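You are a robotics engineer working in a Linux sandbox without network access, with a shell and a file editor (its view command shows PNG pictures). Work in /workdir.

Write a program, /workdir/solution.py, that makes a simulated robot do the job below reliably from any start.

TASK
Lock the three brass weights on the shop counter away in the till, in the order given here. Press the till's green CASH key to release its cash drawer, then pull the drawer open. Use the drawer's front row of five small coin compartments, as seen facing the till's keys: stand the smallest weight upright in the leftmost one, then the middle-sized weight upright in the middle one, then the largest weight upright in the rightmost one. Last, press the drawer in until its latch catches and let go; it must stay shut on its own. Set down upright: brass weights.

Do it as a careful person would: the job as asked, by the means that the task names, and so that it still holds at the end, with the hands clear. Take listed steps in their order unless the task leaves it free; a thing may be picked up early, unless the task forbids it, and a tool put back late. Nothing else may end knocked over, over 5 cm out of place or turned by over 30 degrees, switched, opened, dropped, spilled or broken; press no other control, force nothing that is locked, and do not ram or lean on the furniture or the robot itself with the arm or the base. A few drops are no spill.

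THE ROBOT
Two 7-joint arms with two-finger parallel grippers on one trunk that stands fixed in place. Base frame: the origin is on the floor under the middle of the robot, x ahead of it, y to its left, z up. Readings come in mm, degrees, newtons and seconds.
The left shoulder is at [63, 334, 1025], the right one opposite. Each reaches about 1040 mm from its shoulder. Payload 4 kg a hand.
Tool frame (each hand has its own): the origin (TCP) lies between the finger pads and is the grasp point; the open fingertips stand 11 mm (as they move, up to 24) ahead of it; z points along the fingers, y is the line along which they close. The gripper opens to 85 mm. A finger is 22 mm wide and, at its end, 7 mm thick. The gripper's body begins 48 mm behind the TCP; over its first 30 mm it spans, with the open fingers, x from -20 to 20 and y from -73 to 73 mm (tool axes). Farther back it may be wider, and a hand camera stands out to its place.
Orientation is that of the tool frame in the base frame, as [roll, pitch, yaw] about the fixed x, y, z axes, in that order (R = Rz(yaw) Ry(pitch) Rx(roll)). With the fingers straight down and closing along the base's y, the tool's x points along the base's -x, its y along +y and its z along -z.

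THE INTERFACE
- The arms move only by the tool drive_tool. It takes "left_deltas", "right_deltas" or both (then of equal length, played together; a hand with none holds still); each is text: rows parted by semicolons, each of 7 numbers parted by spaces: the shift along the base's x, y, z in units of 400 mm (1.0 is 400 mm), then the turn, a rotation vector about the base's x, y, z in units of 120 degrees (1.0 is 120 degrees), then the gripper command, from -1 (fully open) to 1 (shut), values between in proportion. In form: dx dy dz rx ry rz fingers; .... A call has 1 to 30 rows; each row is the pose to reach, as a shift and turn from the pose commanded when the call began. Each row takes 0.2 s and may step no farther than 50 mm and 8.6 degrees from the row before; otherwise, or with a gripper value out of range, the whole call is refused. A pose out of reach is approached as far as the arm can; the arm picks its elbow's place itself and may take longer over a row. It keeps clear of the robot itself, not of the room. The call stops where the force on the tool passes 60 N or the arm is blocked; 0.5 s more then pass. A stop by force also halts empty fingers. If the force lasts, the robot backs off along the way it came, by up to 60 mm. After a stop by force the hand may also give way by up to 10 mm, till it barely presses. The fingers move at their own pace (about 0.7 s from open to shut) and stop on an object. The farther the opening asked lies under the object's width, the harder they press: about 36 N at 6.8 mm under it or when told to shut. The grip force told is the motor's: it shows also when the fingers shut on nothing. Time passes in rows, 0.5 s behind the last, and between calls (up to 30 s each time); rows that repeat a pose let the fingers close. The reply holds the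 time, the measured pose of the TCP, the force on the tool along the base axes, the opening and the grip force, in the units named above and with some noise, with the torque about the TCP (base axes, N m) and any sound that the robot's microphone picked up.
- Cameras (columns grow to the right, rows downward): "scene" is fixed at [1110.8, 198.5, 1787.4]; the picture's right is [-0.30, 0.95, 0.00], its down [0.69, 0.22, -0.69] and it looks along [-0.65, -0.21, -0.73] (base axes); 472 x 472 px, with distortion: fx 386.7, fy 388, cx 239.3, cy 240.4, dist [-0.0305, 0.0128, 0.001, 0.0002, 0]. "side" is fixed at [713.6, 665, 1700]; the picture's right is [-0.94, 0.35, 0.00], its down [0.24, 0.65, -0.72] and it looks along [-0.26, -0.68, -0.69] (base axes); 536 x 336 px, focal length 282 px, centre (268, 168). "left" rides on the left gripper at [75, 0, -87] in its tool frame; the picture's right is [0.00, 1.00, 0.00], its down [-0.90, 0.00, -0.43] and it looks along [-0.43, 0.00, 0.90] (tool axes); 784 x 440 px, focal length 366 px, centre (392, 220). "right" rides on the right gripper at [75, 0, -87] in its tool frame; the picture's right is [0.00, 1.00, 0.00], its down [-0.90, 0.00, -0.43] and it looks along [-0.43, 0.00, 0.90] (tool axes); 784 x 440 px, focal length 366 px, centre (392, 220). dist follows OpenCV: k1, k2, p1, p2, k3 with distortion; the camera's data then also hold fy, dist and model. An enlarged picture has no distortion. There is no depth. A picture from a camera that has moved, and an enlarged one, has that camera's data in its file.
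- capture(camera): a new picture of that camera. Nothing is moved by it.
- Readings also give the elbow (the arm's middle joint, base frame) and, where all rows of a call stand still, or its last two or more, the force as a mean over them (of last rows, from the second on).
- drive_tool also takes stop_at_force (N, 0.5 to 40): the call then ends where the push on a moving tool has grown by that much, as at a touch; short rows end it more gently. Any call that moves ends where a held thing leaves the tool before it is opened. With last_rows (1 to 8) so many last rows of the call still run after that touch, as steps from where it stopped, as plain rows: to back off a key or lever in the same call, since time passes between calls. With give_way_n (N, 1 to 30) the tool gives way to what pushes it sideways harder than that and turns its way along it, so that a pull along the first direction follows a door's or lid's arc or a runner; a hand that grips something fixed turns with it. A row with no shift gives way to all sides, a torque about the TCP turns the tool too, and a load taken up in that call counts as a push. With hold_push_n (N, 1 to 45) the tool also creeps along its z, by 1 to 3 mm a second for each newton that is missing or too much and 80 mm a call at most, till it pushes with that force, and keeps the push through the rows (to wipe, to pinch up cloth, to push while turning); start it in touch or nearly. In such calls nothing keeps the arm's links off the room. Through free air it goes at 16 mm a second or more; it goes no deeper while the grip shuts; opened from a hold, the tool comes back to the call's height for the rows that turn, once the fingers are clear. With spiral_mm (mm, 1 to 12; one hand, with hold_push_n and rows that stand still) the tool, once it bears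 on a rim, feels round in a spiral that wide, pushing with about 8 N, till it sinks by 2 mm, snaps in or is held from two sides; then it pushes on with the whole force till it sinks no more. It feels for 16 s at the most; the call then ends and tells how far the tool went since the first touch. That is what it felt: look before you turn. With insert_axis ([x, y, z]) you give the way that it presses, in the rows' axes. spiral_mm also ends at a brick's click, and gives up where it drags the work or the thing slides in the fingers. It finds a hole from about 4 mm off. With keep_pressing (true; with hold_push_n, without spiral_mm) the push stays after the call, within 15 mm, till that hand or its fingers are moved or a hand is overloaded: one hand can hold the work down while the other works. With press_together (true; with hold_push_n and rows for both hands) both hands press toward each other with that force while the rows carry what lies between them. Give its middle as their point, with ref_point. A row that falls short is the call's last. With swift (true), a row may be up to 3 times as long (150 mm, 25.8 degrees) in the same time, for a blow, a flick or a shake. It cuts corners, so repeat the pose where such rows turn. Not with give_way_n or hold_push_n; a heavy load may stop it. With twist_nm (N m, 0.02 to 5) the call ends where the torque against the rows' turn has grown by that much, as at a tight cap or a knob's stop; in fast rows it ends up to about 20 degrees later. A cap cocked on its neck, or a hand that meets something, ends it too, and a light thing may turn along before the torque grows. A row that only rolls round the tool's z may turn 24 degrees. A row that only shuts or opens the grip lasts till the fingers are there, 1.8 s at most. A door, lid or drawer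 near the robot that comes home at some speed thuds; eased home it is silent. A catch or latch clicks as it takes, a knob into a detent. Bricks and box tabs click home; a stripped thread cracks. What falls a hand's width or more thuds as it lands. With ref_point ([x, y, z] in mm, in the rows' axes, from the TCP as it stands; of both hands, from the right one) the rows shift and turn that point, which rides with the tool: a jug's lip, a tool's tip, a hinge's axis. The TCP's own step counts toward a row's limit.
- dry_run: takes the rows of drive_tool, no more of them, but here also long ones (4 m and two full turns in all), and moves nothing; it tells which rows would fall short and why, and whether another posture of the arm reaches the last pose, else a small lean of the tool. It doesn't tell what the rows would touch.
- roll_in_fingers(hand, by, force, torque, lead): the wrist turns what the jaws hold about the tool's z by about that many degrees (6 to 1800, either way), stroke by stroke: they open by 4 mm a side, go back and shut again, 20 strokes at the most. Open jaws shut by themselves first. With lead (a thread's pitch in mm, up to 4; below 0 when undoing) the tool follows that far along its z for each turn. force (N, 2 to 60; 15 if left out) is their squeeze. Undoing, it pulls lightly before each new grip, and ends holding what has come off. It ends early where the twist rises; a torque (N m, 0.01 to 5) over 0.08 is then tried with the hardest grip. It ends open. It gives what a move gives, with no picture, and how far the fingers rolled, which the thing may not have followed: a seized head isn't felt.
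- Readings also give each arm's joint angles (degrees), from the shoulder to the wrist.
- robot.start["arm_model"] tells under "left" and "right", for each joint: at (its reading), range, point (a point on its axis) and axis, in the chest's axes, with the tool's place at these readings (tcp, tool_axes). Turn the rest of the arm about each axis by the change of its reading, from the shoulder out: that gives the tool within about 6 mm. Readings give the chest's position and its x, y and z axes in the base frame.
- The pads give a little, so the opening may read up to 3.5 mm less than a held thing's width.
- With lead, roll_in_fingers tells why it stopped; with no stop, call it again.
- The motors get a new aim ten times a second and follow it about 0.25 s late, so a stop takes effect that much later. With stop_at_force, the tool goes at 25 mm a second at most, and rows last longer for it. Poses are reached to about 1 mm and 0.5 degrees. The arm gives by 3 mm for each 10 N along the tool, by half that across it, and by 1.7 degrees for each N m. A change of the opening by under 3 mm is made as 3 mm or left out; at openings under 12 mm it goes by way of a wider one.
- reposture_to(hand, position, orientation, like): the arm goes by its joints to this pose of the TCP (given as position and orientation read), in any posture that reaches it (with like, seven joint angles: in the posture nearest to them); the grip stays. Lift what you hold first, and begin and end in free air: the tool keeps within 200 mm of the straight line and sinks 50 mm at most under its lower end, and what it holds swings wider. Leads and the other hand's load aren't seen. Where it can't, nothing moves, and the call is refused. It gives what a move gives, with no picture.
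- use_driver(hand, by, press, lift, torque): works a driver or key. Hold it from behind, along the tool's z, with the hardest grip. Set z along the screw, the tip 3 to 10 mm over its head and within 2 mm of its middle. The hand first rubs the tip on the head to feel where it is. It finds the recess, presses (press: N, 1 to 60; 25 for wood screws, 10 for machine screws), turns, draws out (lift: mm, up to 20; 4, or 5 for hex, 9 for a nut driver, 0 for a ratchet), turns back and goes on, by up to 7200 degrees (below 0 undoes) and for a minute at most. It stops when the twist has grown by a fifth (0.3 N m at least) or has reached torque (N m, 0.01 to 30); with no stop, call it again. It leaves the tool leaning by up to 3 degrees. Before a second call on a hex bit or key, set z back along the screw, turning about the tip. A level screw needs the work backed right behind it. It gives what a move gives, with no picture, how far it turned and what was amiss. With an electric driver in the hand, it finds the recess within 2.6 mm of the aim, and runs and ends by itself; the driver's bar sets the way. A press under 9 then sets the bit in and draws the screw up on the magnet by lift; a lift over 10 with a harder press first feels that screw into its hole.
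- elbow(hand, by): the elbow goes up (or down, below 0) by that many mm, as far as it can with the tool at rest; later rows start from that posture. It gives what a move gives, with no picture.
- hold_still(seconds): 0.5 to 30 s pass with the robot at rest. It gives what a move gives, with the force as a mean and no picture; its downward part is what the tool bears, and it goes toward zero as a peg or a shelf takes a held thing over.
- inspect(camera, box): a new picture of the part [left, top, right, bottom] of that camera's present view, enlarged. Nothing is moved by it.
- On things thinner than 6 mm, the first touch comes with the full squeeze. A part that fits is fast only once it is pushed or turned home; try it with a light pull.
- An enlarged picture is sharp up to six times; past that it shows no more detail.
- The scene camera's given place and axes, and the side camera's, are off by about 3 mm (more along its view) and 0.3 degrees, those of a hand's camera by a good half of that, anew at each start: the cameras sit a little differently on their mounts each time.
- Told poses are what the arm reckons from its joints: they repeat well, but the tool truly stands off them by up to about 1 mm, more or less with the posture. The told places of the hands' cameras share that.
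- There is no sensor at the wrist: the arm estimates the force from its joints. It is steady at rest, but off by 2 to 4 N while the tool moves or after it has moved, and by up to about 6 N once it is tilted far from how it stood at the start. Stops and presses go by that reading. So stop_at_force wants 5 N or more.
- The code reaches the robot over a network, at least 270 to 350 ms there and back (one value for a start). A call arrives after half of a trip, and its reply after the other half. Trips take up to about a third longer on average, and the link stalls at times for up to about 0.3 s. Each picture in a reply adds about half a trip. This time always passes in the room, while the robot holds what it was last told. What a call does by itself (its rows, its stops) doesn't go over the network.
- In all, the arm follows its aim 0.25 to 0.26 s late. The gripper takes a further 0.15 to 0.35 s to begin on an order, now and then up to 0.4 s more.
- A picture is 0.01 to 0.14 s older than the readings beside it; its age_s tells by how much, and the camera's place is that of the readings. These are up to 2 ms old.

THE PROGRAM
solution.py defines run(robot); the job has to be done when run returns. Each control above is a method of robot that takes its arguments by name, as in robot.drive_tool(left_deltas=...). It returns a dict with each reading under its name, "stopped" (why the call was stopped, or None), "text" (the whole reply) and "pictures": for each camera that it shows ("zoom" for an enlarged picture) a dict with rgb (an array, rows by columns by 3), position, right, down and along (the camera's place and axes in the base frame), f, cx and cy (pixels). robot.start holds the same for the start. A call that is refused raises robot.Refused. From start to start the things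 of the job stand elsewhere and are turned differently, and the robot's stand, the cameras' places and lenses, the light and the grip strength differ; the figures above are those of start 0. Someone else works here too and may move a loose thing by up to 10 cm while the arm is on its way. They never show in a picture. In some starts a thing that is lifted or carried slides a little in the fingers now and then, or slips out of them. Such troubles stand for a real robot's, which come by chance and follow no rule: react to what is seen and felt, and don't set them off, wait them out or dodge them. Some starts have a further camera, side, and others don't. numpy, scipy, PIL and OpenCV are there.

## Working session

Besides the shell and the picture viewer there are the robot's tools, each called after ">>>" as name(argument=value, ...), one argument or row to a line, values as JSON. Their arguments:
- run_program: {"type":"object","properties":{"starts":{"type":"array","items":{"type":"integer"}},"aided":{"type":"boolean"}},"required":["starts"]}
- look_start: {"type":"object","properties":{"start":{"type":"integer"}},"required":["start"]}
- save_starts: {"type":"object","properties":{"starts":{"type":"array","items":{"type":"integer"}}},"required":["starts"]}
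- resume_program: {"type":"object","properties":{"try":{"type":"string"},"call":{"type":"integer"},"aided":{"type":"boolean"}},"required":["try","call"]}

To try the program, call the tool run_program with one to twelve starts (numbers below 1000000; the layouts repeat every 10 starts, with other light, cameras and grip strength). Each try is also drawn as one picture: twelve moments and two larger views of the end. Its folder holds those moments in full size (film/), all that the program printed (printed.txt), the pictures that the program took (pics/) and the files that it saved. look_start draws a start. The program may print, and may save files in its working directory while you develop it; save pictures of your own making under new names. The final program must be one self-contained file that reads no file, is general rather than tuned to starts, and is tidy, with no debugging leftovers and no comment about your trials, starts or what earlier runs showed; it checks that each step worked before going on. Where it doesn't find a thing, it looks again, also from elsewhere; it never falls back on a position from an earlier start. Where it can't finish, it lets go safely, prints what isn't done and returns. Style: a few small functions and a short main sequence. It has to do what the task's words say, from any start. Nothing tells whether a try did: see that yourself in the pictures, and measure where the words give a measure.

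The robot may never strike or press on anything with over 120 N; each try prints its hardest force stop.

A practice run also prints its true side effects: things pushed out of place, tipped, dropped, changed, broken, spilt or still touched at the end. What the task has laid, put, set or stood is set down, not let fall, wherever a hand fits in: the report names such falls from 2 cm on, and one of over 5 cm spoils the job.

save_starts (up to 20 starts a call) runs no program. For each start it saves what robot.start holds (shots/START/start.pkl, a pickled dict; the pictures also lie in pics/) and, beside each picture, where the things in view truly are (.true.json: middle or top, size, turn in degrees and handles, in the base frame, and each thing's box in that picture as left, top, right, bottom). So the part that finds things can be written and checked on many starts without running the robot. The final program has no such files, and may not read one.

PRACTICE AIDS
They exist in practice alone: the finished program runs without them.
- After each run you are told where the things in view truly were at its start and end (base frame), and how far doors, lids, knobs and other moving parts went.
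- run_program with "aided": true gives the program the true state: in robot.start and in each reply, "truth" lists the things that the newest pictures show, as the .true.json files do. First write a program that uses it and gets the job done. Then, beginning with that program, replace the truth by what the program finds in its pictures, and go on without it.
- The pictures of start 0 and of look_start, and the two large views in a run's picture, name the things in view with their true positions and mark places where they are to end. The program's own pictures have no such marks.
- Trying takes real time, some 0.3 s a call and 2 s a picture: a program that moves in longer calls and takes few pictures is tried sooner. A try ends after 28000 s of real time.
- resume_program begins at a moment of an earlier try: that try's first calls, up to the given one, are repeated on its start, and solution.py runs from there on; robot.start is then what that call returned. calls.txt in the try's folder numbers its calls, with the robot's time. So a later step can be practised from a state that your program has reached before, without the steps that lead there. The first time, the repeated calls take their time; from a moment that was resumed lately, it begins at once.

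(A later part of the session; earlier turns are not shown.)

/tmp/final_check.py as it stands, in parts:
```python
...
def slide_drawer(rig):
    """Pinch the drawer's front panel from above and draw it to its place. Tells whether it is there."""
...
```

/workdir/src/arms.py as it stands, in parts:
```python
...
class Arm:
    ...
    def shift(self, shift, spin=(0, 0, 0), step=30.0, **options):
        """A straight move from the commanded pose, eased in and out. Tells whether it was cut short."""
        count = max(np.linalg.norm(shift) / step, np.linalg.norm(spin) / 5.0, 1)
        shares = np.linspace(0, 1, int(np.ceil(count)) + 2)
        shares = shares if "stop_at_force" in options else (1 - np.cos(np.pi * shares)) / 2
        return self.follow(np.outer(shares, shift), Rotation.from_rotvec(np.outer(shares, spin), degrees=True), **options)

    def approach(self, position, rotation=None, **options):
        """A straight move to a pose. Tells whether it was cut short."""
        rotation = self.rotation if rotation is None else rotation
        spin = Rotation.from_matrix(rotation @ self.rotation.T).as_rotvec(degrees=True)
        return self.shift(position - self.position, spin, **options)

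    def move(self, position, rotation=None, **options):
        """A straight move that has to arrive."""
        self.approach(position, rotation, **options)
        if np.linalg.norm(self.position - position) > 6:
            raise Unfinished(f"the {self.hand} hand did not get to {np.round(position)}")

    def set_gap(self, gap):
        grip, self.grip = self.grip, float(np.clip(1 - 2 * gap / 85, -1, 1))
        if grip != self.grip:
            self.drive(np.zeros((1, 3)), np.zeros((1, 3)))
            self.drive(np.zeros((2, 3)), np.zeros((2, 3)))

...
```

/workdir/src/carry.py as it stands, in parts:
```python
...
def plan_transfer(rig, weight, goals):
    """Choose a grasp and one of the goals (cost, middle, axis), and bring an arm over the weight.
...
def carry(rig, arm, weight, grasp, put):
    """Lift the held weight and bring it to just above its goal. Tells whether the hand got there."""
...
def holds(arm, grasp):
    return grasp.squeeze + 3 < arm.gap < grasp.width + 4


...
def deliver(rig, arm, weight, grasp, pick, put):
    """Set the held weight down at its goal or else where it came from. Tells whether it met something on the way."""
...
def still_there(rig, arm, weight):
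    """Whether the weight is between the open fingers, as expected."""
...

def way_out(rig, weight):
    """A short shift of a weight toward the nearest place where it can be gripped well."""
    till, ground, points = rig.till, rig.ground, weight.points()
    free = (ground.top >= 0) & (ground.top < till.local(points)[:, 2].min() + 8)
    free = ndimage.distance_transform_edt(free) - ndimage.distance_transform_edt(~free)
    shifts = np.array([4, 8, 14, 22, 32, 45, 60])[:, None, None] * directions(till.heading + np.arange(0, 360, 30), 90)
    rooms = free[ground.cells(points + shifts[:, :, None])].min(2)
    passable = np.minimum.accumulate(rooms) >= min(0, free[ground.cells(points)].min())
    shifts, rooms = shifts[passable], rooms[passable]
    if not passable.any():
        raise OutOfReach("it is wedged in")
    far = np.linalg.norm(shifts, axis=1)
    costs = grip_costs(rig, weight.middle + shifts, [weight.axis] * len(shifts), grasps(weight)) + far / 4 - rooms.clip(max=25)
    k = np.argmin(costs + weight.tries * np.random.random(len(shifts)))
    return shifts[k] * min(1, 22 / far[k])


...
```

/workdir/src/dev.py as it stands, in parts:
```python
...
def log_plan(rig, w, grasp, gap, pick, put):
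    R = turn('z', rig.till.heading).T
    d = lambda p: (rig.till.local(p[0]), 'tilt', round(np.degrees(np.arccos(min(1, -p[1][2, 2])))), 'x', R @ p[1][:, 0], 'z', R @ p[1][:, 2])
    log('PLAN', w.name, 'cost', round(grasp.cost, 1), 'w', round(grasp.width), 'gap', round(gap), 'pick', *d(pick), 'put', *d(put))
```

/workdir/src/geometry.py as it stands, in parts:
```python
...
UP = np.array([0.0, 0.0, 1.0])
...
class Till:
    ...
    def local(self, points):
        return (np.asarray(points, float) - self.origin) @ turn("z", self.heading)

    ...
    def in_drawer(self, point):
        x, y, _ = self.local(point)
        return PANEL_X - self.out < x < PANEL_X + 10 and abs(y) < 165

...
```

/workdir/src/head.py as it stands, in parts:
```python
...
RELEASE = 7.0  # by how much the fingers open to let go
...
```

```bash
cd /workdir && cat src/looking.py src/drawer.py src/see_till.py
```

```text
# ---------------------------------------------------------------- looking about

def search_pictures(rig):
    """Pictures that may show the till: first those at hand, then from other places."""
    yield rig.robot.start["pictures"].values()
    for arm in rig.arms:
        rig.park(arm)
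    fixed = [name for name in rig.robot.start["pictures"] if name not in ("left", "right")]
    yield [rig.robot.capture(camera=name)["pictures"][name] for name in fixed]
    for bearing in (-20, 20, -50, 50):
        poses = [rig.arms[0].viewpoint(turn("z", bearing) @ [720, 0, 1050], aim(bearing, tilt, 0), 480) for tilt in (25, 35, 45)]
        try:
            arm, _ = rig.begin([0, 1, 2], [[pose[0]] for pose in poses], [[pose[1]] for pose in poses])
        except OutOfReach:
            continue
        yield [arm.picture()]


def view_keypad(rig, arm, earlier):
    """Look at the keypad from a pose unlike the earlier ones: (camera axes, the till's pose as it seems)."""
    till, options = rig.till, []
    for heading, tilt, roll, distance in itertools.product((-60, -30, 0, 30, 60), (0, 17, 32, 45), range(0, 360, 45), (240, 330)):
        axes = till.aim(heading, tilt, roll)
        position, tool = arm.viewpoint(till.world(KEYPAD_MIDDLE), axes, distance)
        if (tilt or not heading) and till.local(position)[2] > FREE_AIR + 30:
            alike = sum(np.trace(axes.T @ other) + 1 for other, _ in earlier)
            options.append((8 * alike + abs(tilt - 17) / 5 + abs(heading) / 30 + distance / 20, tool, [position]))
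    rig.begin_path(options, [arm])
    view = View(arm.picture())
    match, pose = spot_till(view)
    if match < KEYPAD_MATCH:
        raise Unfinished("the keypad is not to be seen")
    return view.axes, fit_keypad(view, pose, keypad_pattern(1.3))[1]


def measure_till(rig):
    """Find the till's place, and how the hand cameras sit on their mounts, from close views of the keypad."""
    rows, values, headings = [], [], []
    for number, arm in enumerate(rig.arms):
        sights = []
        try:
            for _ in range(3):
                sights.append(view_keypad(rig, arm, sights))
        except Unfinished:
            pass
        for axes, pose in sights:
            rows.append(np.c_[np.eye(3), -axes * (number == 0), -axes * (number == 1)])
            values.append(pose[:3] + turn("z", pose[3]) @ KEYPAD_MIDDLE)
            headings.append(pose[3])
            log('keypad', arm.hand, values[-1], pose)
    if not rows:
        return False
    mounts_are_small = 0.3 * np.eye(9)[3:]
    solution = np.linalg.lstsq(np.concatenate(rows + [mounts_are_small]), np.concatenate(values + [np.zeros(6)]))[0]
    middle, rig.arms[0].mount, rig.arms[1].mount = solution.reshape(3, 3)
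    rig.till = Till(middle - turn("z", np.median(headings)) @ KEYPAD_MIDDLE, np.median(headings))
    log('till', rig.till.origin, rig.till.heading, solution[3:], np.concatenate(rows) @ solution - np.concatenate(values))
    return True


def find_till(rig):
    for pictures in search_pictures(rig):
        match, pose = max((spot_till(View(picture)) for picture in pictures), key=lambda found: found[0])
        if match > KEYPAD_MATCH:
            rig.till = Till(pose[:3], pose[3])
            if measure_till(rig):
                rig.ground = Ground(rig.till)
                return
    raise Unfinished("the till was not found")


def look(rig, spot, variety=0.0):
    """Take two pictures of a spot and renew what is known of the things about it. Gives where else brass shows."""
    till, ground, options = rig.till, rig.ground, []
    ground.update(rig.weights)
    leans = [(0, 0)] + list(itertools.product(range(-180, 180, 45), (12, 25, 38)))
    for (heading, tilt), roll, distance, side in itertools.product(leans, range(-180, 180, 45), (270, 330), (-1, 1)):
        position, tool = rig.arms[0].viewpoint(spot, till.aim(heading, tilt, roll - heading), distance, above=13)
        half = till.world([24, 38 * side, 0]) - till.origin
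        cost = tilt / 2.5 + distance / 30 + 6 * abs(np.sin(np.radians(roll))) + variety * np.random.random()
        options.append((cost, tool, [position - half, position + half]))
    tools, places = (np.array(part) for part in list(zip(*options))[1:])
    free = np.all([ground.room(places[:, k] - 25 * UP, tools, 85, 24) >= 10 for k in (0, 1)], axis=0)
    arm, poses = rig.begin_path(list(itertools.compress(options, free)))
    arm.set_gap(85)
    views = []
    for pose in poses:
        arm.approach(*pose)
        views.append(hand_view(arm))
    map_things(views, ground)
    find_weights(views, rig.weights, ground)
    for weight in rig.weights:
        if weight.seen:
            ground.forget(weight.points(), 8)
    log_look(rig, spot)
    return glimpses(views, ground)


def search_spots(rig, weight):
    """Where a weight should be, then places farther and farther from there."""
    till, ground = rig.till, rig.ground
    spots = [till.world([x, y, 15]) for x in (135, 240) for y in (320, 540, 760)]
    if weight.middle is None:
        return sorted(spots, key=lambda spot: ground.known[ground.cells(spot)]) + [till.world([135, y, 15]) for y in (-320, -540)]
    spots += [till.world([x, y, 40]) for x in (SLOT_X - till.out, -20) for y in (90, -90)]
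    spots += [till.world(spot) for spot in ([120, 60, 130], [350, 320, 15], [350, 540, 15])]
    return [weight.middle] + sorted(spots, key=lambda spot: np.linalg.norm(spot - weight.middle))


def find_weight(rig, weight, variety=0.0):
    """Search till the weight is seen, following up each glimpse of brass; a second look is taken from elsewhere."""
    spots, glimpsed, visited = 2 * search_spots(rig, weight), [], []

    def visits(spot):
        return sum(np.linalg.norm(spot - other) < 30 for other in visited)

    def unexplained(spot):
        return not any(other.seen and np.linalg.norm(spot - other.middle) < other.size + 15 for other in rig.weights)

    weight.seen = False
    while not weight.seen:
        if not spots:
            raise Unfinished(f"the {weight.name} weight was not found")
        leads = [spot for spot in glimpsed if visits(spot) < 3 and unexplained(spot) and len(visited) < 30]
        spot = min(leads, key=lambda spot: np.linalg.norm(spot - visited[0]) + 100 * visits(spot)) if leads else spots.pop(0)
        with contextlib.suppress(OutOfReach):
            glimpsed += look(rig, spot, variety + weight.tries + 25 * (visits(spot) > 0))
        visited.append(spot)


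# ---------------------------------------------------------------- the key and the drawer

def press_key(rig, force):
    """Press the CASH key with shut fingers. Tells whether the latch clicked."""
    till, options = rig.till, []
    stroke = till.aim(0, KEY_SLOPE, 0)[:, 2]
    for roll, ahead, aside in itertools.product((0, 90, 180, 270), (0, 10, 20), (-20, -10, 0, 10, 20)):
        tool = till.aim(0, KEY_SLOPE + ahead, 0) @ turn("x", aside) @ turn("z", roll)
        touch = till.world(on_keypad(-3.0, -3.0)) - tip_length(0) * tool[:, 2]
        options.append((np.hypot(ahead, aside) / 2, tool, [touch - 90 * tool[:, 2], touch - 16 * stroke, touch + 10 * stroke]))
    arm, (above, near, deep) = rig.begin_path(options)
    arm.set_gap(0)
    arm.move(*near)
    arm.approach(*deep, step=3, stop_at_force=force)
    clicked = arm.heard_click()
    arm.move(*above)
    return clicked


def pull_lip(rig):
    """Pinch the pull from the side and draw the drawer out a little. Tells whether it came."""
    till, options = rig.till, []
    pull = till.world([-70, 0, 0]) - till.origin
    for heading, pitch, along in itertools.product((-55, -45, -30, -15, 0, 15, 30, 45, 55), (8, 15), (-45, 0, 45)):
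        tool = till.aim(heading, 90 - pitch, 90 if heading < 0 else -90)
        reach = tip_length(30) * np.cos(np.radians(heading)) + 11 * abs(np.sin(np.radians(heading)))
        grip = till.world([20 - reach - till.out, along, PULL_GRIP_Z + (pitch - 10) * 0.3])
        back = -45 * np.r_[tool[:2, 2], 0]
        path = [grip + 1.5 * back + (FREE_AIR - 60) * UP, grip + back, grip, grip + pull + back, grip + pull + back + 170 * UP]
        options.append((abs(heading) / 15 + pitch / 4, tool, path))
    arm, (_, near, grip, _, _) = rig.begin_path(options)
    arm.set_gap(55)
    arm.move(*near)
    arm.approach(*grip, step=6, stop_at_force=8)
    arm.set_gap(0)
    start = arm.position
    if 20 < arm.gap < 36:
        arm.shift(pull, step=6, stop_at_force=16)
    travel = till.local(start)[0] - till.local(arm.position)[0]
    till.out += travel if travel > 10 else 0
    arm.set_gap(55)
    arm.shift(near[0] - grip[0])
    arm.shift(170 * UP)
    return till.out > 50


def slide_drawer(rig):
    """Pinch the drawer's front panel from above and draw it to its place. Tells whether it is there."""
    till, options = rig.till, []
    inside = [weight for weight in rig.weights if weight.middle is not None and till.in_drawer(weight.middle)]
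    for roll, tilt, along in itertools.product((0, 180), (-15, 0, 15), (-125, -62, 0, 62, 125)):
        tool = till.aim(-90, tilt, roll)
        here, there = (till.world([PANEL_X - out, along, PANEL_TOP - 11]) - tip_length(10) * tool[:, 2] for out in (till.out, DRAWER_OUT))
        in_the_way = sum(np.linalg.norm((weight.middle - here)[:2]) < 75 for weight in inside)
        options.append((abs(tilt) / 3 + abs(along) / 50 + 20 * in_the_way, tool, [here + 30 * UP, here, there, there + 130 * UP]))
    arm, (near, here, there, _) = rig.begin_path(options)
    opening = 60 if till.out > 120 else 32
    arm.set_gap(opening)
    arm.move(*near)
    if not arm.approach(*here, step=5, stop_at_force=8):
        arm.set_gap(0)
    pinched = 7 < arm.gap < 20
    if pinched:
        arm.shift(there[0] - here[0], step=14)
        till.out = PANEL_X - till.local(arm.position)[0]
    log('out', till.out, pinched)
    arm.set_gap(32)
    arm.shift(60 * UP)
    for weight in inside:
        weight.seen = False
    return pinched and till.out > DRAWER_OUT - 15


def open_drawer(rig):
    for force in (9, 13, 17):
        clicked = press_key(rig, force)
        log('click', clicked)
        if (clicked or force > 10) and pull_lip(rig):
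            break
    else:
        raise Unfinished("the drawer did not come free")
    if not any(slide_drawer(rig) for _ in range(3)):
        raise Unfinished("the drawer did not come out")


def shut_drawer(rig):
    """Ease the drawer in with shut fingers till its latch catches."""
    till, options = rig.till, []
    for tilt, roll, along in itertools.product((0, 10, 20, 30), (0, 180), (-40, 0, 40)):
        tool = till.aim(0, tilt, roll)
        reach = tip_length(0) * tool[:, 2] + 11 * till.aim(0, tilt, 0)[:, 0]
        places = [till.world([-out, along, 54]) - reach for out in (till.out + 25, 30, -12, 50)]
        options.append((abs(tilt - 20) / 5 + abs(along) / 40, tool, places + [places[-1] + 170 * UP]))
    arm, (near, nearly, beyond, back, _) = rig.begin_path(options)
    arm.set_gap(0)
    arm.move(near[0] + 100 * UP, near[1])
    arm.move(*near)
    arm.approach(*nearly, step=12)
    clicked = arm.heard_click()
    for force in (20, 30, 40):
        arm.approach(*beyond, step=4, stop_at_force=force)
        clicked |= arm.heard_click()
        till.out = till.local(beyond[0])[0] - till.local(arm.position)[0] - 12
        log('home', till.out, clicked)
        if clicked and till.out < 9:
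            break
        arm.move(*nearly)
    arm.move(*back)
    if not (clicked and till.out < 9):
        raise Unfinished("the drawer's latch was not heard to catch")

# ---------------------------------------------------------------- finding the till

class View:
    """A picture with its camera."""

    def __init__(self, picture, mount=(0, 0, 0)):
        """The mount is how far the camera truly sits from its given place, in its own axes."""
        self.rgb = np.asarray(picture["rgb"], np.float32)
        self.brightness = np.log(self.rgb[..., 1] + 15)
        self.axes = np.c_[picture["right"], picture["down"], picture["along"]]
        self.position = picture["position"] + self.axes @ mount
        self.focus = np.array([picture["f"], picture.get("fy", picture["f"])])
        self.centre = np.array([picture["cx"], picture["cy"]]) - 0.5
        self.barrel = picture.get("dist", [0])[0]

    def project(self, points):
        local = (points - self.position) @ self.axes
        flat = local[..., :2] / np.maximum(local[..., 2:], 1)
        spread = np.minimum((flat ** 2).sum(-1, keepdims=True), 2)
        return self.centre + self.focus * flat * (1 + self.barrel * spread)

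    def hit(self, pixels, height):
        """Where the rays through these pixels pass a height."""
        flat = (np.asarray(pixels) - self.centre) / self.focus
        flat = flat / (1 + self.barrel * (flat ** 2).sum(-1, keepdims=True))
        rays = flat @ self.axes[:, :2].T + self.axes[:, 2]
        return self.position + rays * (height - self.position[2]) / np.minimum(rays[..., 2:], -1e-3)

    def sample(self, image, points):
        """The image's values at these points of the room; nan outside the picture."""
        pixels = np.moveaxis(self.project(points), -1, 0)[::-1]
        return ndimage.map_coordinates(image, pixels, order=1, cval=np.nan)


def on_keypad(up, left, above=0.0):
    """Till coordinates of places on the slope of the key tops, measured from the CASH key."""
    return CASH_KEY + np.stack(np.broadcast_arrays(up, left, above), -1) @ turn("y", -KEY_SLOPE).T


def keypad_pattern(step):
    """Points on and around the keypad, and a pattern that is bright on the cream keys."""
    up, left = np.mgrid[-24:96.1:step, -24:168.1:step].reshape(2, -1)
    row, column = np.round(up / KEY_PITCH), np.round(left / KEY_PITCH)
    off_middle = np.maximum(np.abs(up - row * KEY_PITCH), np.abs(left - column * KEY_PITCH))
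    is_key = np.isin(row, range(4)) & np.isin(column, (0, 1, 2, 4, 5, 6))
    keep = ~((column == 0) & np.isin(row, (0, 3))) & ~(is_key & (off_middle < 5))
    pattern = (is_key * np.clip((10.5 - off_middle) / 2 + 0.5, 0, 1))[keep]
    trend = np.c_[np.ones(len(up)), up, left, up * left, up ** 2, left ** 2][keep]
    trend = np.linalg.qr(trend)[0]
    pattern -= trend @ (trend.T @ pattern)
    return on_keypad(up, left, -2.2)[keep], pattern / np.linalg.norm(pattern), trend


def keypad_match(view, poses, pattern):
    """Correlation of the picture with the keypad, for till poses given as (x, y, z, heading)."""
    points, pattern, trend = pattern
    rotations = Rotation.from_euler("z", poses[:, 3:], degrees=True).as_matrix()
    values = view.sample(view.brightness, points @ rotations.mT + poses[:, None, :3])
    values = np.nan_to_num(values, nan=np.median(view.brightness[::9, ::9]))
    values -= values @ trend @ trend.T
    return values @ pattern / (np.linalg.norm(values, axis=1) + 1e-6)


def climb(score, start, steps, rounds=7):
    """Raise a score that takes many candidates at once, by ever finer steps: (score, values)."""
    best, random = np.array(start, float), np.random.default_rng(0)
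    for scale in 0.5 ** np.arange(rounds):
        for _ in range(12):
            ways = np.r_[np.eye(len(best)), np.linalg.qr(random.normal(size=(len(best), len(best))))[0]]
            candidates = best + np.r_[0 * ways[:1], ways, -ways] * steps * scale
            scores = score(candidates)
            best = candidates[scores.argmax()]
            if scores.argmax() == 0:
                break
    return scores.max(), best


def spot_till(view):
    """Search for the keypad beside each green glow that may be the till's display: (match, pose)."""
    red, green, blue = np.moveaxis(view.rgb, 2, 0)
    glow = ndimage.gaussian_filter(np.maximum(0, green - np.maximum(red, blue) - 12), 2)
    labels, count = ndimage.label(ndimage.binary_dilation(glow > 8, iterations=3))
    sums = ndimage.sum(glow, labels, range(1, count + 1))
    display = on_keypad(116.0, 59.5, -6.0)
    coarse, fine, found = keypad_pattern(6), keypad_pattern(3), [(0.0, None)]
    for label in np.argsort(-sums)[:4] + 1:
        pixel = ndimage.center_of_mass(glow, labels, label)[::-1]
        seeds = np.array([np.r_[view.hit(pixel, height) - turn("z", heading) @ display, heading]
                          for height in range(900, 1250, 20) for heading in range(-120, 121, 4)])
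        scores = keypad_match(view, seeds, coarse)
        for seed in seeds[np.argsort(-scores)[:4]]:
            found.append(fit_keypad(view, seed, fine))
    return max(found, key=lambda entry: entry[0])


def fit_keypad(view, pose, pattern):
    """Refine a till pose, moving the keypad's middle across and along the line of sight."""
    start = pose[:3] + turn("z", pose[3]) @ KEYPAD_MIDDLE
    sight = (start - view.position) / 200

    def poses(changes):
        rotations = Rotation.from_euler("z", changes[:, 3:] + pose[3], degrees=True)
        places = start + changes[:, :3] * [1, 1, 0] + np.outer(changes[:, 2], sight)
        return np.c_[places - rotations.apply(KEYPAD_MIDDLE), changes[:, 3] + pose[3]]

    match, change = climb(lambda changes: keypad_match(view, poses(changes), pattern), np.zeros(4), [4, 4, 4, 2])
    return match, poses(change[None])[0]
```

```bash
cd /workdir && cat src/see_weights.py; cat t_rec.py t_dbg.py build.sh final.py src/drop.py
```

```text
# ---------------------------------------------------------------- finding the weights

def finger_mask(view, arm):
    """Where the hand's own fingers hide the room."""
    tool = hand_points(arm.gap, tip_length(arm.gap))
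    mask = np.zeros(view.rgb.shape[:2], np.uint8)
    for side, (near, far) in itertools.product((-1, 1), ((-24, 40), (-47, -15))):
        part = tool[(side * tool[:, 1] > 0) & (tool[:, 2] > near) & (tool[:, 2] < far)]
        part = np.r_[part, part * [1, 0, 1] + [0, side * arm.gap / 2, 0]]
        cv2.fillConvexPoly(mask, cv2.convexHull(view.project(arm.position + part @ arm.rotation.T).astype(np.int32)), 1)
    return widen(mask, 7) > 0


def brass_evidence(view):
    """For each pixel from -1 (not brass) to 1 (brass); 0 where the picture can't tell."""
    smooth = cv2.GaussianBlur(view.rgb, (0, 0), 0.9)
    red, green, blue = np.moveaxis(np.log(smooth + 6), 2, 0)
    yellow = green - blue - 1.1 * np.maximum(red - green, 0.1) - 4 * np.maximum(green - red, 0)
    evidence = np.clip((yellow - 0.26) / 0.1, -1, 1)
    evidence = np.minimum(evidence, np.clip((smooth[..., 0] / widen(smooth[..., 0], 8) - 0.3) / 0.15, 0, 1))
    evidence[smooth[..., 0] > 248] = -0.2
    evidence[smooth[..., 0] < 18] = -0.6
    solid = ndimage.binary_opening(evidence > 0.5)
    glint = cv2.morphologyEx(green, cv2.MORPH_TOPHAT, np.ones((9, 9))) > 0.15
    solid |= glint & ndimage.binary_dilation(solid, iterations=4)
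    evidence[ndimage.binary_fill_holes(solid)] = 1
    evidence[view.hidden] = 0
    return evidence


def edge_field(view):
    """For each pixel a complex number: how clear an edge it lies on, at twice the angle of that edge."""
    smooth = np.log(cv2.GaussianBlur(view.rgb, (0, 0), 0.8) + 30)
    down, right = np.gradient(smooth, axis=(0, 1))
    strength = (down ** 2 + right ** 2).sum(2)
    field = ((down - 1j * right) ** 2).sum(2) / (0.6 * strength + 0.4 * widen(strength, 2) + 0.002)
    return ndimage.gaussian_filter(field * ~view.hidden, 0.8)


def hand_view(arm):
    view = View(arm.picture(), arm.mount)
    view.hidden = finger_mask(view, arm)
    view.evidence, view.edges = brass_evidence(view), edge_field(view)
    return view


@functools.cache
def contours():
    """A weight's rims and flanks: points, steps along them, and which are visible from each degree off its axis."""
    points, steps = [], []
    for low, high, radius in WEIGHT_SHAPE:
        for side, height in itertools.product((-1, 1), np.arange(low + 0.04, high, 0.08)):
            points.append([0, side * radius, height])
            steps.append([0, 0, 0.08])
        for height, angle in itertools.product((low, high) if radius > 0.2 else (), np.arange(0, 2 * np.pi, 0.08 / radius)):
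            points.append([radius * np.cos(angle), radius * np.sin(angle), height])
            steps.append([-0.08 * np.sin(angle), 0.08 * np.cos(angle), 0])
    march = np.array(points)[:, None] + directions(0, np.arange(181))[:, None, None] * np.arange(0.02, 1.5, 0.03)[:, None]
    hidden = np.any([(march[..., 2] > low) & (march[..., 2] < high) & (np.hypot(march[..., 0], march[..., 1]) < radius - 0.001)
                     for low, high, radius in WEIGHT_SHAPE], axis=(0, 3))
    return np.array(points) - WEIGHT_MIDDLE * UP, np.array(steps), ~hidden


def frames_facing(point, middles, axes):
    """For many poses of a weight, its axes as rows, with x on the side toward a point."""
    sides = np.cross(axes, point - middles) + 1e-6
    sides /= np.linalg.norm(sides, axis=1, keepdims=True)
    return np.stack([np.cross(sides, axes), sides, axes], 1)


def edge_support(view, middles, axes, size):
    """For many poses of a weight: how much of its contours, in diameters, the picture shows as edges."""
    points, steps, visible = contours()
    frames, sights = size * frames_facing(view.position, middles, axes), view.position - middles
    distances = np.linalg.norm(sights, axis=1, keepdims=True)
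    places = middles[:, None] + points @ frames
    along = (view.project(places + steps @ frames) - view.project(places)) @ [1, 1j] + 1e-9
    support = np.nan_to_num((view.sample(view.edges, places) * np.conj(along) / along).real)
    shown = visible[np.degrees(np.arccos(np.clip((axes * sights / distances).sum(1), -1, 1))).round().astype(int)]
    return ((support - 0.15) * shown * np.abs(along) * distances / view.focus[0] / size).sum(1)


class Patch:
    """The rays that some views send near a spot, with what they saw."""

    def __init__(self, views, spot, radius, ground):
        parts = [self.rays(view, spot, radius, ground) for view in views]
        self.origin, self.ray, self.free, evidence = (np.concatenate(part).astype(np.float32) for part in zip(*parts))
        self.views, self.spot, self.ground = views, spot, ground
        self.brass, self.other = np.maximum(evidence, 0), np.maximum(-evidence, 0)
        self.floor = ground.till.origin[2] + (SLOT_FLOOR if ground.till.in_drawer(spot) else 0)

    @staticmethod
    def rays(view, spot, radius, ground):
        """Origins (from the spot), directions, lengths up to the till or the counter, and evidence."""
        disc = np.mgrid[-1:1:50j, -1:1:50j].reshape(2, -1).T
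        distance = np.linalg.norm(spot - view.position)
        targets = spot + radius * disc[np.hypot(*disc.T) <= 1] @ frame_along((spot - view.position) / distance)[:, :2].T
        rays = (targets - view.position) / np.linalg.norm(targets - view.position, axis=1, keepdims=True)
        depths = distance + np.arange(-90, 60, 2.0)
        blocked = ground.height(view.position + rays[:, None] * depths[:, None], ground.fixed) < 0
        free = np.where(blocked.any(1), depths[blocked.argmax(1)] + 3, np.inf)
        return np.tile(view.position - spot, (len(rays), 1)), rays, free, np.nan_to_num(view.sample(view.evidence, targets))

    def outline(self, middles, axes, size, swell=0.0):
        """For many poses of a weight: which rays meet it, and which of them it mirrors upward, into the light."""
        offset, axes = (middles - self.spot).astype(np.float32), axes.astype(np.float32)
        slope = axes @ self.ray.T + 1e-6
        level = axes @ self.origin.T - (offset * axes).sum(1, keepdims=True)
        flat = np.maximum(1 - slope ** 2, 1e-6)
        lead = (self.origin * self.ray).sum(1) - offset @ self.ray.T - level * slope
        far = (self.origin ** 2).sum(1) - 2 * offset @ self.origin.T + (offset ** 2).sum(1, keepdims=True) - level ** 2
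        nearest, miss, met, lit = -lead / flat, far - lead ** 2 / flat, False, False
        for low, high, radius in WEIGHT_SHAPE:
            half = np.sqrt(np.maximum((radius * size + swell) ** 2 - miss, 0) / flat)
            ends = (low - WEIGHT_MIDDLE) * size - swell, (high - WEIGHT_MIDDLE) * size + swell
            one, other = ((end - level) / slope for end in ends)
            entry = np.maximum(nearest - half, np.minimum(one, other))
            hit = entry < np.minimum(np.minimum(nearest + half, np.maximum(one, other)), self.free)
            radial_z = self.origin[:, 2] - offset[:, 2:] + entry * self.ray[:, 2] - (level + entry * slope) * axes[:, 2:]
            bounce = np.where(entry > nearest - half, -slope * axes[:, 2:], half * flat * radial_z / (radius * size) ** 2)
            met, lit = met | hit, lit | hit & (self.ray[:, 2] + 2 * bounce > 0.2)
        return met, lit

    def score(self, middles, axes, size):
        """For many poses of a weight: how well they agree with the colours, the edges and the till's walls."""
        met, lit = self.outline(middles, axes, size)
        colours = (met @ (self.brass - 0.25 * self.other) - 0.75 * (lit @ self.other)) / (self.brass.sum() + 20)
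        edges = np.mean([edge_support(view, middles, axes, size) for view in self.views], axis=0)
        core = middles[:, None] + (size - 11) * contours()[0][::3] @ frames_facing(self.views[0].position, middles, axes)
        return colours + 0.2 * edges - (self.ground.height(core, self.ground.widened_till) < 0).mean(1)

    def quality(self, middle, axis, size):
        """From 0 to 1: how well a weight so placed agrees with the brass seen there."""
        (met, lit), (near, _) = (self.outline(middle[None], axis[None], size, swell) for swell in (0, 0.25 * size))
        missing = 0.25 * met @ self.other + 0.75 * lit @ self.other + 0.1 * met @ (1 - self.brass - self.other)
        return float((met @ self.brass / (near @ self.brass + missing + 1))[0])


def directions(headings, leans):
    """Unit vectors that lean from the vertical toward the headings."""
    headings, leans = np.broadcast_arrays(np.radians(headings), np.radians(leans))
    return np.stack([np.sin(leans) * np.cos(headings), np.sin(leans) * np.sin(headings), np.cos(leans)], -1)


def resting_height(axes, size):
    """How high the middle of a weight is above the floor that it touches."""
    rise, level = axes[..., 2], np.sqrt(np.maximum(0, 1 - axes[..., 2] ** 2))
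    return size * np.max([radius * level - (end - WEIGHT_MIDDLE) * rise for *ends, radius in WEIGHT_SHAPE for end in ends], axis=0)


def fit_resting(patch, size, lean, headings):
    """Fit a weight that stands (lean 0) or lies (lean 90) on the floor: (score, middle, axis)."""
    height = patch.floor + resting_height(directions(0, lean), size)

    def poses(values):
        return np.c_[values[:, :2], np.full(len(values), height)], directions(values[:, 2], lean)

    sight = patch.origin.mean(0)
    centre, offsets = patch.spot + sight * (height - patch.spot[2]) / sight[2], (-4, 0, 4) if lean else range(-9, 10, 3)
    seeds = np.array([[centre[0] + x, centre[1] + y, heading] for x in offsets for y in offsets for heading in headings])
    fits = [climb(lambda values: patch.score(*poses(values), size), seed, [2, 2, 8], 4)
            for seed in seeds[np.argsort(-patch.score(*poses(seeds), size))[:3]]]
    score, best = max(fits, key=lambda fit: fit[0])
    return score, *(part[0] for part in poses(best[None]))


def fit_freely(patch, size, axis):
    """Fit a weight that may lean on something: (score, middle, axis)."""
    def poses(values):
        axes = np.c_[values[:, 3:], np.ones(len(values))] @ frame_along(axis).T
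        axes /= np.linalg.norm(axes, axis=1, keepdims=True)
        middles = patch.spot + values[:, :3]
        return np.c_[middles[:, :2], np.maximum(middles[:, 2], patch.floor + resting_height(axes, size))], axes

    score, best = climb(lambda values: patch.score(*poses(values), size), np.zeros(5), [3, 3, 8, 0.3, 0.3], 4)
    return score, *(part[0] for part in poses(best[None]))


def fit_weight(patch, sizes):
    """The size and pose that explain a patch best, plain standing and lying preferred: (score, middle, axis, size)."""
    best = max([(*fit_resting(patch, size, lean, headings), size) for size in sizes
                for lean, headings in ((0, [0]), (90, range(0, 360, 20)))], key=lambda fit: fit[0])
    if best[0] < 1.15 or best[2][2] < 0.5:
        axes = np.concatenate([directions(np.arange(0, 360, 30), lean) for lean in (30, 60, 90, 120, 150)] + [[UP, -UP]])
        spots = np.tile(patch.spot, (len(axes), 1))
        free = max([(*fit_freely(patch, size, axis), size) for size in sizes
                    for axis in axes[np.argsort(-patch.score(spots, axes, size))[:6]]], key=lambda fit: fit[0])
        log_note(patch, best[0], free[0])
        best = free if free[0] > best[0] + 0.12 and free[2][2] < 0.96 else best
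    return best


def brass_blobs(view):
    """The pixels of each brass thing in a view."""
    labels, _ = ndimage.label(ndimage.binary_opening(view.evidence > 0, iterations=2))
    return [np.argwhere(labels == label)[:, ::-1] for label in np.flatnonzero(np.bincount(labels.ravel())[1:] > 150) + 1]


def brass_spots(views, ground):
    """The places of the brass things that both views show, with their apparent widths."""
    first, second = views
    for pixels in brass_blobs(first):
        heights = ground.till.origin[2] + np.arange(10, 190, 3.0)
        some = pixels[::len(pixels) // 150]
        agreement = [np.nan_to_num(second.sample(second.evidence, first.hit(some, height))).mean() for height in heights]
        spot = first.hit(pixels.mean(0), heights[ndimage.gaussian_filter1d(agreement, 1).argmax()])
        width = 2 * np.sqrt(len(pixels) / np.pi) * ((spot - first.position) @ first.axes[:, 2]) / first.focus[0]
        if max(agreement) > 0.3 and 14 < width < 85 and all(in_sight(view, spot) for view in views):
            yield spot, width


def in_sight(view, point):
    column, row = view.project(point).astype(int)
    return 35 < column < view.hidden.shape[1] - 35 and 35 < row < view.hidden.shape[0] - 35 \
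        and not view.hidden[row - 10:row + 10, column - 10:column + 10].any()


def erase(views, weight):
    """Take a weight that is accounted for out of the evidence."""
    for view in views:
        cv2.fillConvexPoly(view.evidence, cv2.convexHull(view.project(weight.points()).astype(np.int32)), 0)


def find_weights(views, weights, ground):
    """Fit a weight to each brass thing in view; one that is no longer where it was counts as unseen."""
    expected = [weight for weight in weights if weight.seen and all(in_sight(view, weight.middle) for view in views)]
    for weight in expected:
        patch = Patch(views, weight.middle, 1.2 * weight.size, ground)
        weight.seen = patch.quality(weight.middle, weight.axis, weight.size) > 0.7
    by_size, found = {weight.size: weight for weight in weights}, []
    for _ in range(2):
        fits = []
        for spot, width in brass_spots(views, ground):
            patch = Patch(views, spot, max(1.15 * width, 30), ground)
            score, middle, axis, size = fit_weight(patch, by_size)
            fits.append((patch.quality(middle, axis, size), score, by_size[size], middle, axis))
            log('  fit', ground.till.local(spot), round(width), size, round(fits[-1][0], 2), round(score, 2), ground.till.local(middle), axis, getattr(patch, 'dbg', None))
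        for quality, score, weight, middle, axis in sorted(fits, key=lambda fit: -fit[0]):
            taken = any(other is weight or np.linalg.norm(other.middle - middle) < 0.4 * (other.size + weight.size) for other in found)
            elsewhere = weight.seen and weight in expected and np.linalg.norm(weight.middle - middle) > 20
            if quality + 0.3 * score > 0.8 and not (taken or elsewhere):
                weight.middle, weight.axis, weight.seen = middle, axis, True
                weight.home = middle if weight.home is None else weight.home
                found.append(weight)
                erase(views, weight)


def glimpses(views, ground):
    """The rough places of the brass things that either view shows."""
    heights = ground.till.origin[2] + np.arange(190, 10, -5.0)[:, None]
    rays = [view.hit(pixels.mean(0), heights) for view in views for pixels in brass_blobs(view)]
    return [place for ray in rays for place in ray[ground.height(ray, ground.fixed) < 20][:1]]


def blind_spots(view, ground):
    """Where a picture tells nothing about the things on the counter: at the fingers, the weights and the till."""
    pixels = np.mgrid[0:view.rgb.shape[0]:4, 0:view.rgb.shape[1]:4][::-1].transpose(1, 2, 0)
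    till = np.any([ground.height(view.hit(pixels, ground.till.origin[2] + height), ground.widened_till) < 0
                   for height in (10, 50, 80, 100, 130, 160, 190)], axis=0)
    blind = view.hidden | ndimage.binary_opening(view.evidence > 0) | np.kron(till, np.ones((4, 4), bool))
    return widen(blind.astype(np.float32), 4)


def raised_points(views, masks, ground):
    """Points that stand above the counter, from their shift between two views."""
    first, second = views
    pixels = np.mgrid[0:first.rgb.shape[0]:2, 0:first.rgb.shape[1]:2][::-1].transpose(1, 2, 0).astype(float)
    images = [np.log(cv2.GaussianBlur(view.rgb, (0, 0), 1.2) + 25) for view in views]
    heights, costs = np.r_[-880, -150:-10:10, -6:100:3], []
    for height in heights:
        places = second.project(first.hit(pixels, ground.till.origin[2] + height)).astype(np.float32)
        change = images[0][::2, ::2] - cv2.remap(images[1], places, None, cv2.INTER_LINEAR)
        blind = masks[0][::2, ::2] + cv2.remap(masks[1], places, None, cv2.INTER_LINEAR, borderValue=1)
        cost = (cv2.blur(change ** 2, (7, 7)) - 0.9 * cv2.blur(change, (7, 7)) ** 2).sum(2)
        costs.append(np.where(cv2.blur(blind, (7, 7)) > 0.01, np.inf, cost))
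    costs = np.array(costs)
    level, best = costs[np.abs(heights) < 5].min(0), heights[costs.argmin(0)]
    raised = np.isfinite(level) & (best > 5) & (best < 96) & (level > 2.5 * costs.min(0) + np.median(level[np.isfinite(level)]))
    raised = ndimage.binary_opening(raised & (np.abs(best - ndimage.median_filter(best, 5)) <= 3), np.ones((3, 3)))
    return first.hit(pixels[raised], ground.till.origin[2] + best[raised, None])


def map_things(views, ground):
    """Add the things that stand on the part of the counter which both views show."""
    masks = [blind_spots(view, ground) for view in views]
    one, other = (raised_points(views[::way], masks[::way], ground) for way in (1, -1))
    if len(one) and len(other):
        agreed = (spatial.KDTree(other).query(one)[0] < 3) & (ground.till.local(one)[:, 0] > COUNTER[0][0] + 14)
        heights = ground.stamp(one[agreed], 5)
        ground.things = np.where(ground.fixed == 0, np.maximum(heights, ground.things), ground.VOID)
    shown = np.all([view.sample(widen(view.hidden.astype(np.float32), 12), ground.places(5) + height * UP) == 0
                    for view in views for height in (0, UNSEEN_HEIGHT)], axis=0)
    ground.known |= np.kron(shown, np.ones((5, 5), bool))
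"""offline recovery: ideal physics, real planner"""
from fake import *
import multiprocessing as mp,collections
S.log=lambda *a:None
import os;OUT=float(os.environ.get("OUT",220))
def case(seed):
    r=np.random.default_rng(seed);n=seed%10;wi=int(r.integers(3))
    f,rig=setup(n,OUT);m=np.load(f'my/map{n}.npz');T=rig.till;g=rig.ground
    g.things,g.known=m['things'].copy(),m['known'].copy()
    for w in rig.weights[:wi]: w.middle=S.slot_goals(rig,w)[0][1]
    w=rig.weights[wi];g.update([o for o in rig.weights if o is not w])
    zone=ZONES[seed//10%len(ZONES)];lean=0 if zone.endswith('0') else 90;v0=T.local(w.home)[1]
    while True:
        w.axis=S.directions(r.uniform(0,360),lean)
        if zone.startswith('top'): c=[r.uniform(65,210),r.uniform(190,v0+50) if r.random()<.6 else r.uniform(190,260)];z=0
        elif zone.startswith('coin'): c=[r.uniform(-179,-92)+220-OUT,r.choice([125,62.5,0,-62.5,-125][:2*wi+2])+r.uniform(-30,30)];z=23
        else: c=[r.uniform(132-OUT,37),r.choice([-39,39,116,39,116][0 if wi==2 else 1:])+r.uniform(-38,38)];z=23
        w.middle=T.world([*c,z+S.resting_height(w.axis,w.size)])
        def ok():
            P=w.points();return (g.top[g.cells(P)]<np.maximum(z+.1,T.local(P)[:,2]-w.size*.5)).all() and (g.top[g.cells(P)]>=0).all() and g.top[g.cells(dense(w))].max()<=z
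        if ok():break
    if z and r.random()<.5:
        d=S.directions(r.uniform(0,360),90)
        while ok(): w.middle=w.middle+d*.5
        w.middle=w.middle-d*.5
    return f,rig,w,zone
def dense(w):
    P=w.points();return np.concatenate([P+a*(P[::-1]-P) for a in (.1,.2,.3,.4,.5)])
def desc(rig,w): return (rig.till.local(w.middle).round().astype(int)[:2].tolist(),'up' if w.axis[2]>.9 else round(np.degrees(np.arctan2(w.axis[1],w.axis[0]))-rig.till.heading)%360)
def one(seed):
    f,rig,w,zone=case(seed);trace=[desc(rig,w)];t=time.time()
    def transfer(rig,w,goals):
        arm,grasp,gap,pick,put=S.plan_transfer(rig,w,goals)
        w.middle=put[0]-put[1]@(grasp.position@grasp.rotation);w.axis=(put[1]@grasp.rotation.T)[:,2];w.set_down=True
        trace.append(f"w{grasp.width/w.size:.1f}+{gap-grasp.width:.0f}{arm.hand[0]}")
    def drag(rig,w): w.middle=w.middle+S.way_out(rig,w);trace.append('DRAG')
    S.transfer,S.drag=transfer,drag
    for k in range(6):
        p=rig.till.local(w.middle);c=np.array(rig.ground.cells(w.middle));rig.ground.known[c[0]-70:c[0]+70,c[1]-200:c[1]+200]=True
        try: S.advance(rig,w)
        except S.Unfinished as e: trace.append(str(e))
        w.tries+=1;trace.append(desc(rig,w))
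        if S.stowed(rig,w):break
    else: k=8
    return seed,w.name,zone,k+1,trace,round(time.time()-t)
ZONES=['top','top','coin','bay','top0','bay0']
if __name__=='__main__':
    seeds=eval(sys.argv[1]);D=collections.defaultdict(collections.Counter);T=0
    with mp.Pool(2) as p:
        for seed,name,zone,k,trace,t in p.imap_unordered(one,seeds):
            D[zone,name][k]+=1;T+=t
            if k>int(sys.argv[2]): print(seed,name,zone,k,*trace[:11],flush=True)
    for k in sorted(D): print(k,dict(sorted(D[k].items())))
    print('time',T)
from t_rec import *
for spec in sys.argv[1:]:
    seed,u,v,h=map(int,spec.split(','));f,rig,w,zone=case(seed);T=rig.till
    w.axis=S.directions(T.heading+h,90);w.middle=T.world([u,v,(23 if u<40 else 0)+S.resting_height(w.axis,w.size)])
    print('==',spec,w.name,w.middle)
    for gr in S.grasps(w):
        c,P,R,gaps,_=S.hand_poses(rig,gr,[w.middle],[w.axis],(4,8,14,24))
        for k in range(len(c)):
            m=[a.rate(np.array([[rig.free_air(P[k]),P[k]]]),np.array([[R[k],R[k]]]),T)[0][0] for a in rig.arms]
            lean=np.degrees(np.arccos(-gr.rotation[2,2]))
            if lean<56 or u<40: print(f'w{gr.width/w.size:.2f} lean {lean:.0f} c {gr.cost:.0f}+{c[k]:.0f} gap+{gaps[k]-gr.width:.0f}',R[k][:,0],np.array(m))
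    for ly in (0,1):print([(round(c),T.local(m).round()[:2].tolist()) for c,m,a in S.counter_goals(rig,w,ly)[::3 if ly else 1]])
#!/bin/bash
# dev build: ./build.sh [drop.py]
cd /workdir/src && cat head.py dev.py geometry.py ground.py arms.py see_till.py see_weights.py looking.py drawer.py carry.py main.py tail.py $@ > ../solution.py
"""Writes the clean single file."""
import re, sys
parts = "head geometry ground arms see_till see_weights looking drawer carry main".split()
texts = []
for p in parts:
    lines = [l for l in open(f'/workdir/src/{p}.py').read().split('\n') if not re.match(r'\s*log(_\w+)?\(', l)]
    texts.append('\n'.join(lines).strip('\n'))
out = '\n\n\n'.join(texts) + '\n'
compile(out, 'solution.py', 'exec')
assert not re.search(r'\blog_|(?<![.\w])log\(|TRUTH|truth|dbg', out)
open(sys.argv[1] if len(sys.argv) > 1 else '/workdir/solution.py', 'w').write(out)
print(len(out.split('\n')), 'lines')

# dev only: lets each weight go once somewhere on its way
_rng = np.random.default_rng()
_carry, _follow, _state = carry, Arm.follow, {'armed': None, 'done': []}
def carry(rig, arm, weight, grasp, put):
    if weight.name not in _state['done']:
        _state['done'].append(weight.name); _state['armed'] = (rig, weight)
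    return _carry(rig, arm, weight, grasp, put)
def follow(self, shifts, turns, **o):
    if not _state['armed']: return _follow(self, shifts, turns, **o)
    rig, weight = _state['armed']; _state['armed'] = None
    n = len(shifts); k = int(_rng.integers(DROP_FROM(n), n))
    idx = list(range(min(k + 3, n))) + [n - 1] * max(0, k + 3 - n)
    log('DROP', weight.name, k, n, rig.till.local(self.position + shifts[min(k + 1, n - 1)]))
    shut, base = self.grip, 0
    if len(idx) > 30:
        base = len(idx) - 20; _follow(self, shifts[:base + 1], turns[:base + 1])
    rows = [np.r_[(shifts[j] - shifts[base]) / 400, (turns[j] * turns[base].inv()).as_rotvec(degrees=True) / 120, shut if i < k else shut - 0.4] for i, j in enumerate(idx) if i > base]
    self.reading = self.robot.drive_tool(**{self.hand + "_deltas": "; ".join(" ".join(f"{v:.5f}" for v in r) for r in rows)})
    log_drive(self, len(rows))
    self.drive(np.zeros((1, 3)), np.zeros((1, 3))); self.drive(np.zeros((2, 3)), np.zeros((2, 3)))
    return True
Arm.follow = follow
DROP_FROM = lambda n: 2
MOST_TRIES = 9
```

```bash
cd /workdir && python - <<'EOF'
import re
p='src/carry.py';s=open(p).read()
old=s[s.index('def transfer('):s.index('def way_out(')]
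new='''def pick_up(rig, arm, weight, grasp, pick):
    """Come down round the weight and grip it. Tells whether it is held."""
    arm.move(pick[0] + 95 * UP, pick[1])
    arm.approach(*pick, step=8, stop_at_force=8)
    arrived = abs(arm.position[2] - pick[0][2]) < 4
    if not still_there(rig, arm, weight):
        return False
    if arrived:
        arm.set_gap(grasp.squeeze)
    if not (arrived and holds(arm, grasp)):
        rig.ground.snags.append(pick)
        return False
    return True


def transfer(rig, weight, goals):
    """Take a weight to one of the goals. Whatever comes of it, weight.middle tells where to look next."""
    arm, grasp, gap, pick, put = plan_transfer(rig, weight, goals)
    log_plan(rig, weight, grasp, gap, pick, put)
    drawer_touched = rig.till.in_drawer(weight.middle)
    arm.set_gap(gap)
    if pick_up(rig, arm, weight, grasp, pick):
        if deliver(rig, arm, weight, grasp, pick, put):
            rig.ground.snags.append(put)
            drawer_touched = True
        place = arm.position - arm.rotation @ (grasp.position @ grasp.rotation)
        weight.middle, weight.set_down = np.r_[place[:2], rig.till.origin[2] + 30], holds(arm, grasp)
        gap = grasp.width + RELEASE
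    arm.set_gap(gap)
    arm.shift(np.clip(150 - rig.till.local(arm.position)[2], 20, 75) * UP, step=15)
    if drawer_touched:
        slide_drawer(rig)


'''
s=s.replace(old,new)
open(p,'w').write(s)
EOF
cat fake.py; ls runs | tail -30
```

```text
"""kinematic stand-in for the robot, to check plans offline"""
import pickle,json,glob,sys,numpy as np,importlib.util,time
from scipy.spatial.transform import Rotation as Rot
spec=importlib.util.spec_from_file_location('sol','solution.py');S=importlib.util.module_from_spec(spec);spec.loader.exec_module(S)
np.set_printoptions(precision=1,suppress=True,linewidth=250)
class Fake:
    class Refused(Exception):pass
    def __init__(s,n):
        s.start=pickle.load(open(f'shots/{n}/start.pkl','rb'));s.th=th={}
        for f in glob.glob(f'shots/{n}/pics/*.true.json'):
            for t in json.load(open(f))['things']: th[t['name']]=t
        s.r=dict(s.start);s.r.update(stopped=None,text='');s.A={h:S.Arm(s,h) for h in('left','right')};s.width=0;s.worst=0
        d=th['till cash drawer'];s.till=S.Till(np.r_[d['handles'][0][:2],880],np.degrees(np.arctan2(-d['axis'][1],-d['axis'][0])))
    def setq(s,h,q):
        t,R,_,_=s.A[h].forward(q[None]);s.r=dict(s.r);s.r[h+'_position']=list(t[0]);s.r[h+'_orientation']=list(Rot.from_matrix(R[0]).as_euler('xyz',degrees=True));s.r[h+'_joint angles']=list(q);s.r['text']='heard: click'
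    def reposture_to(s,hand,position,orientation,like): s.setq(hand,np.array(like));return s.r
    def drive_tool(s,left_deltas=None,right_deltas=None,**k):
        h='left' if left_deltas else 'right';rows=np.array([r.split() for r in (left_deltas or right_deltas).split(';')],float)
        z=np.r_[np.zeros((1,7)),rows];d=np.diff(z,axis=0);Rz=Rot.from_rotvec(120*z[:,3:6],degrees=True)
        assert len(rows)<=30 and np.linalg.norm(d[:,:3],axis=1).max()*400<=50 and np.linalg.norm(d[:,3:6],axis=1).max()*120<=8.6,rows
        p=np.array(s.r[h+'_position']);R=S.turn('xyz',s.r[h+'_orientation']);q=np.array(s.r[h+'_joint angles'])[None]
        for r in rows:
            q,m=s.A[h].inverse(q,(p+400*r[:3])[None],(Rot.from_rotvec(120*r[3:6],degrees=True).as_matrix()@R)[None],8);s.worst=max(s.worst,m[0])
        s.setq(h,q[0]);s.r[h+'_finger_gap']=max(s.width,(1-rows[-1,6])*42.5);return s.r
def setup(n,out=220.):
    f=Fake(n);rig=S.Rig(f);rig.till=f.till;f.till.out=out;rig.ground=g=S.Ground(f.till)
    for w in rig.weights: w.middle=np.array(f.th[w.name+' brass weight']['centre'])-S.UP*w.size*.1375;w.axis=S.UP;w.seen=True;w.home=w.middle
    v=int(f.till.local(rig.weights[2].middle)[1])-100+1000
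    g.things[330+74:330+114,v-35:v+35]=25;g.things[330+74:330+114,v-20:v+20]=80;g.things[330+130:330+400,v-50:v+50]=30
    g.known[330:330+220,1170:1900]=True
    return f,rig
S.still_there=lambda *a:True
_lp=S.log_plan
def lp(rig,w,grasp,*a): rig.robot.width=grasp.width;_lp(rig,w,grasp,*a)
S.log_plan=lp
S.hand_view=lambda arm:None;S.glimpses=S.map_things=S.find_weights=S.log_look=lambda *a:None
S.log=lambda *a:(print(*a) if a[0] in SHOW else None)
SHOW=('chosen','PLAN','no plan','carry')
if __name__=='__main__':
    for n in sys.argv[1:]:
        print('==',n);t=time.time();f,rig=setup(int(n))
        for w in rig.weights:
            f.width=0;S.look(rig,w.middle);S.advance(rig,w);w.middle=S.slot_goals(rig,w)[0][1];w.seen=True;f.width=0;S.look(rig,w.middle)
            print('t',round(time.time()-t),'miss',round(f.worst,1))
010_start6
010_start8
010_start9
011_start1
011_start4
012_start1
012_start2
012_start3
012_start8
013_start0
013_start5
013_start7
013_start9
014_start20
014_start24
014_start28
015_start28
015_start30
015_start31
015_start32
015_start33
015_start34
015_start35
015_start36
015_start37
015_start38
015_start39
016_start30
017_start30
018_start0
```

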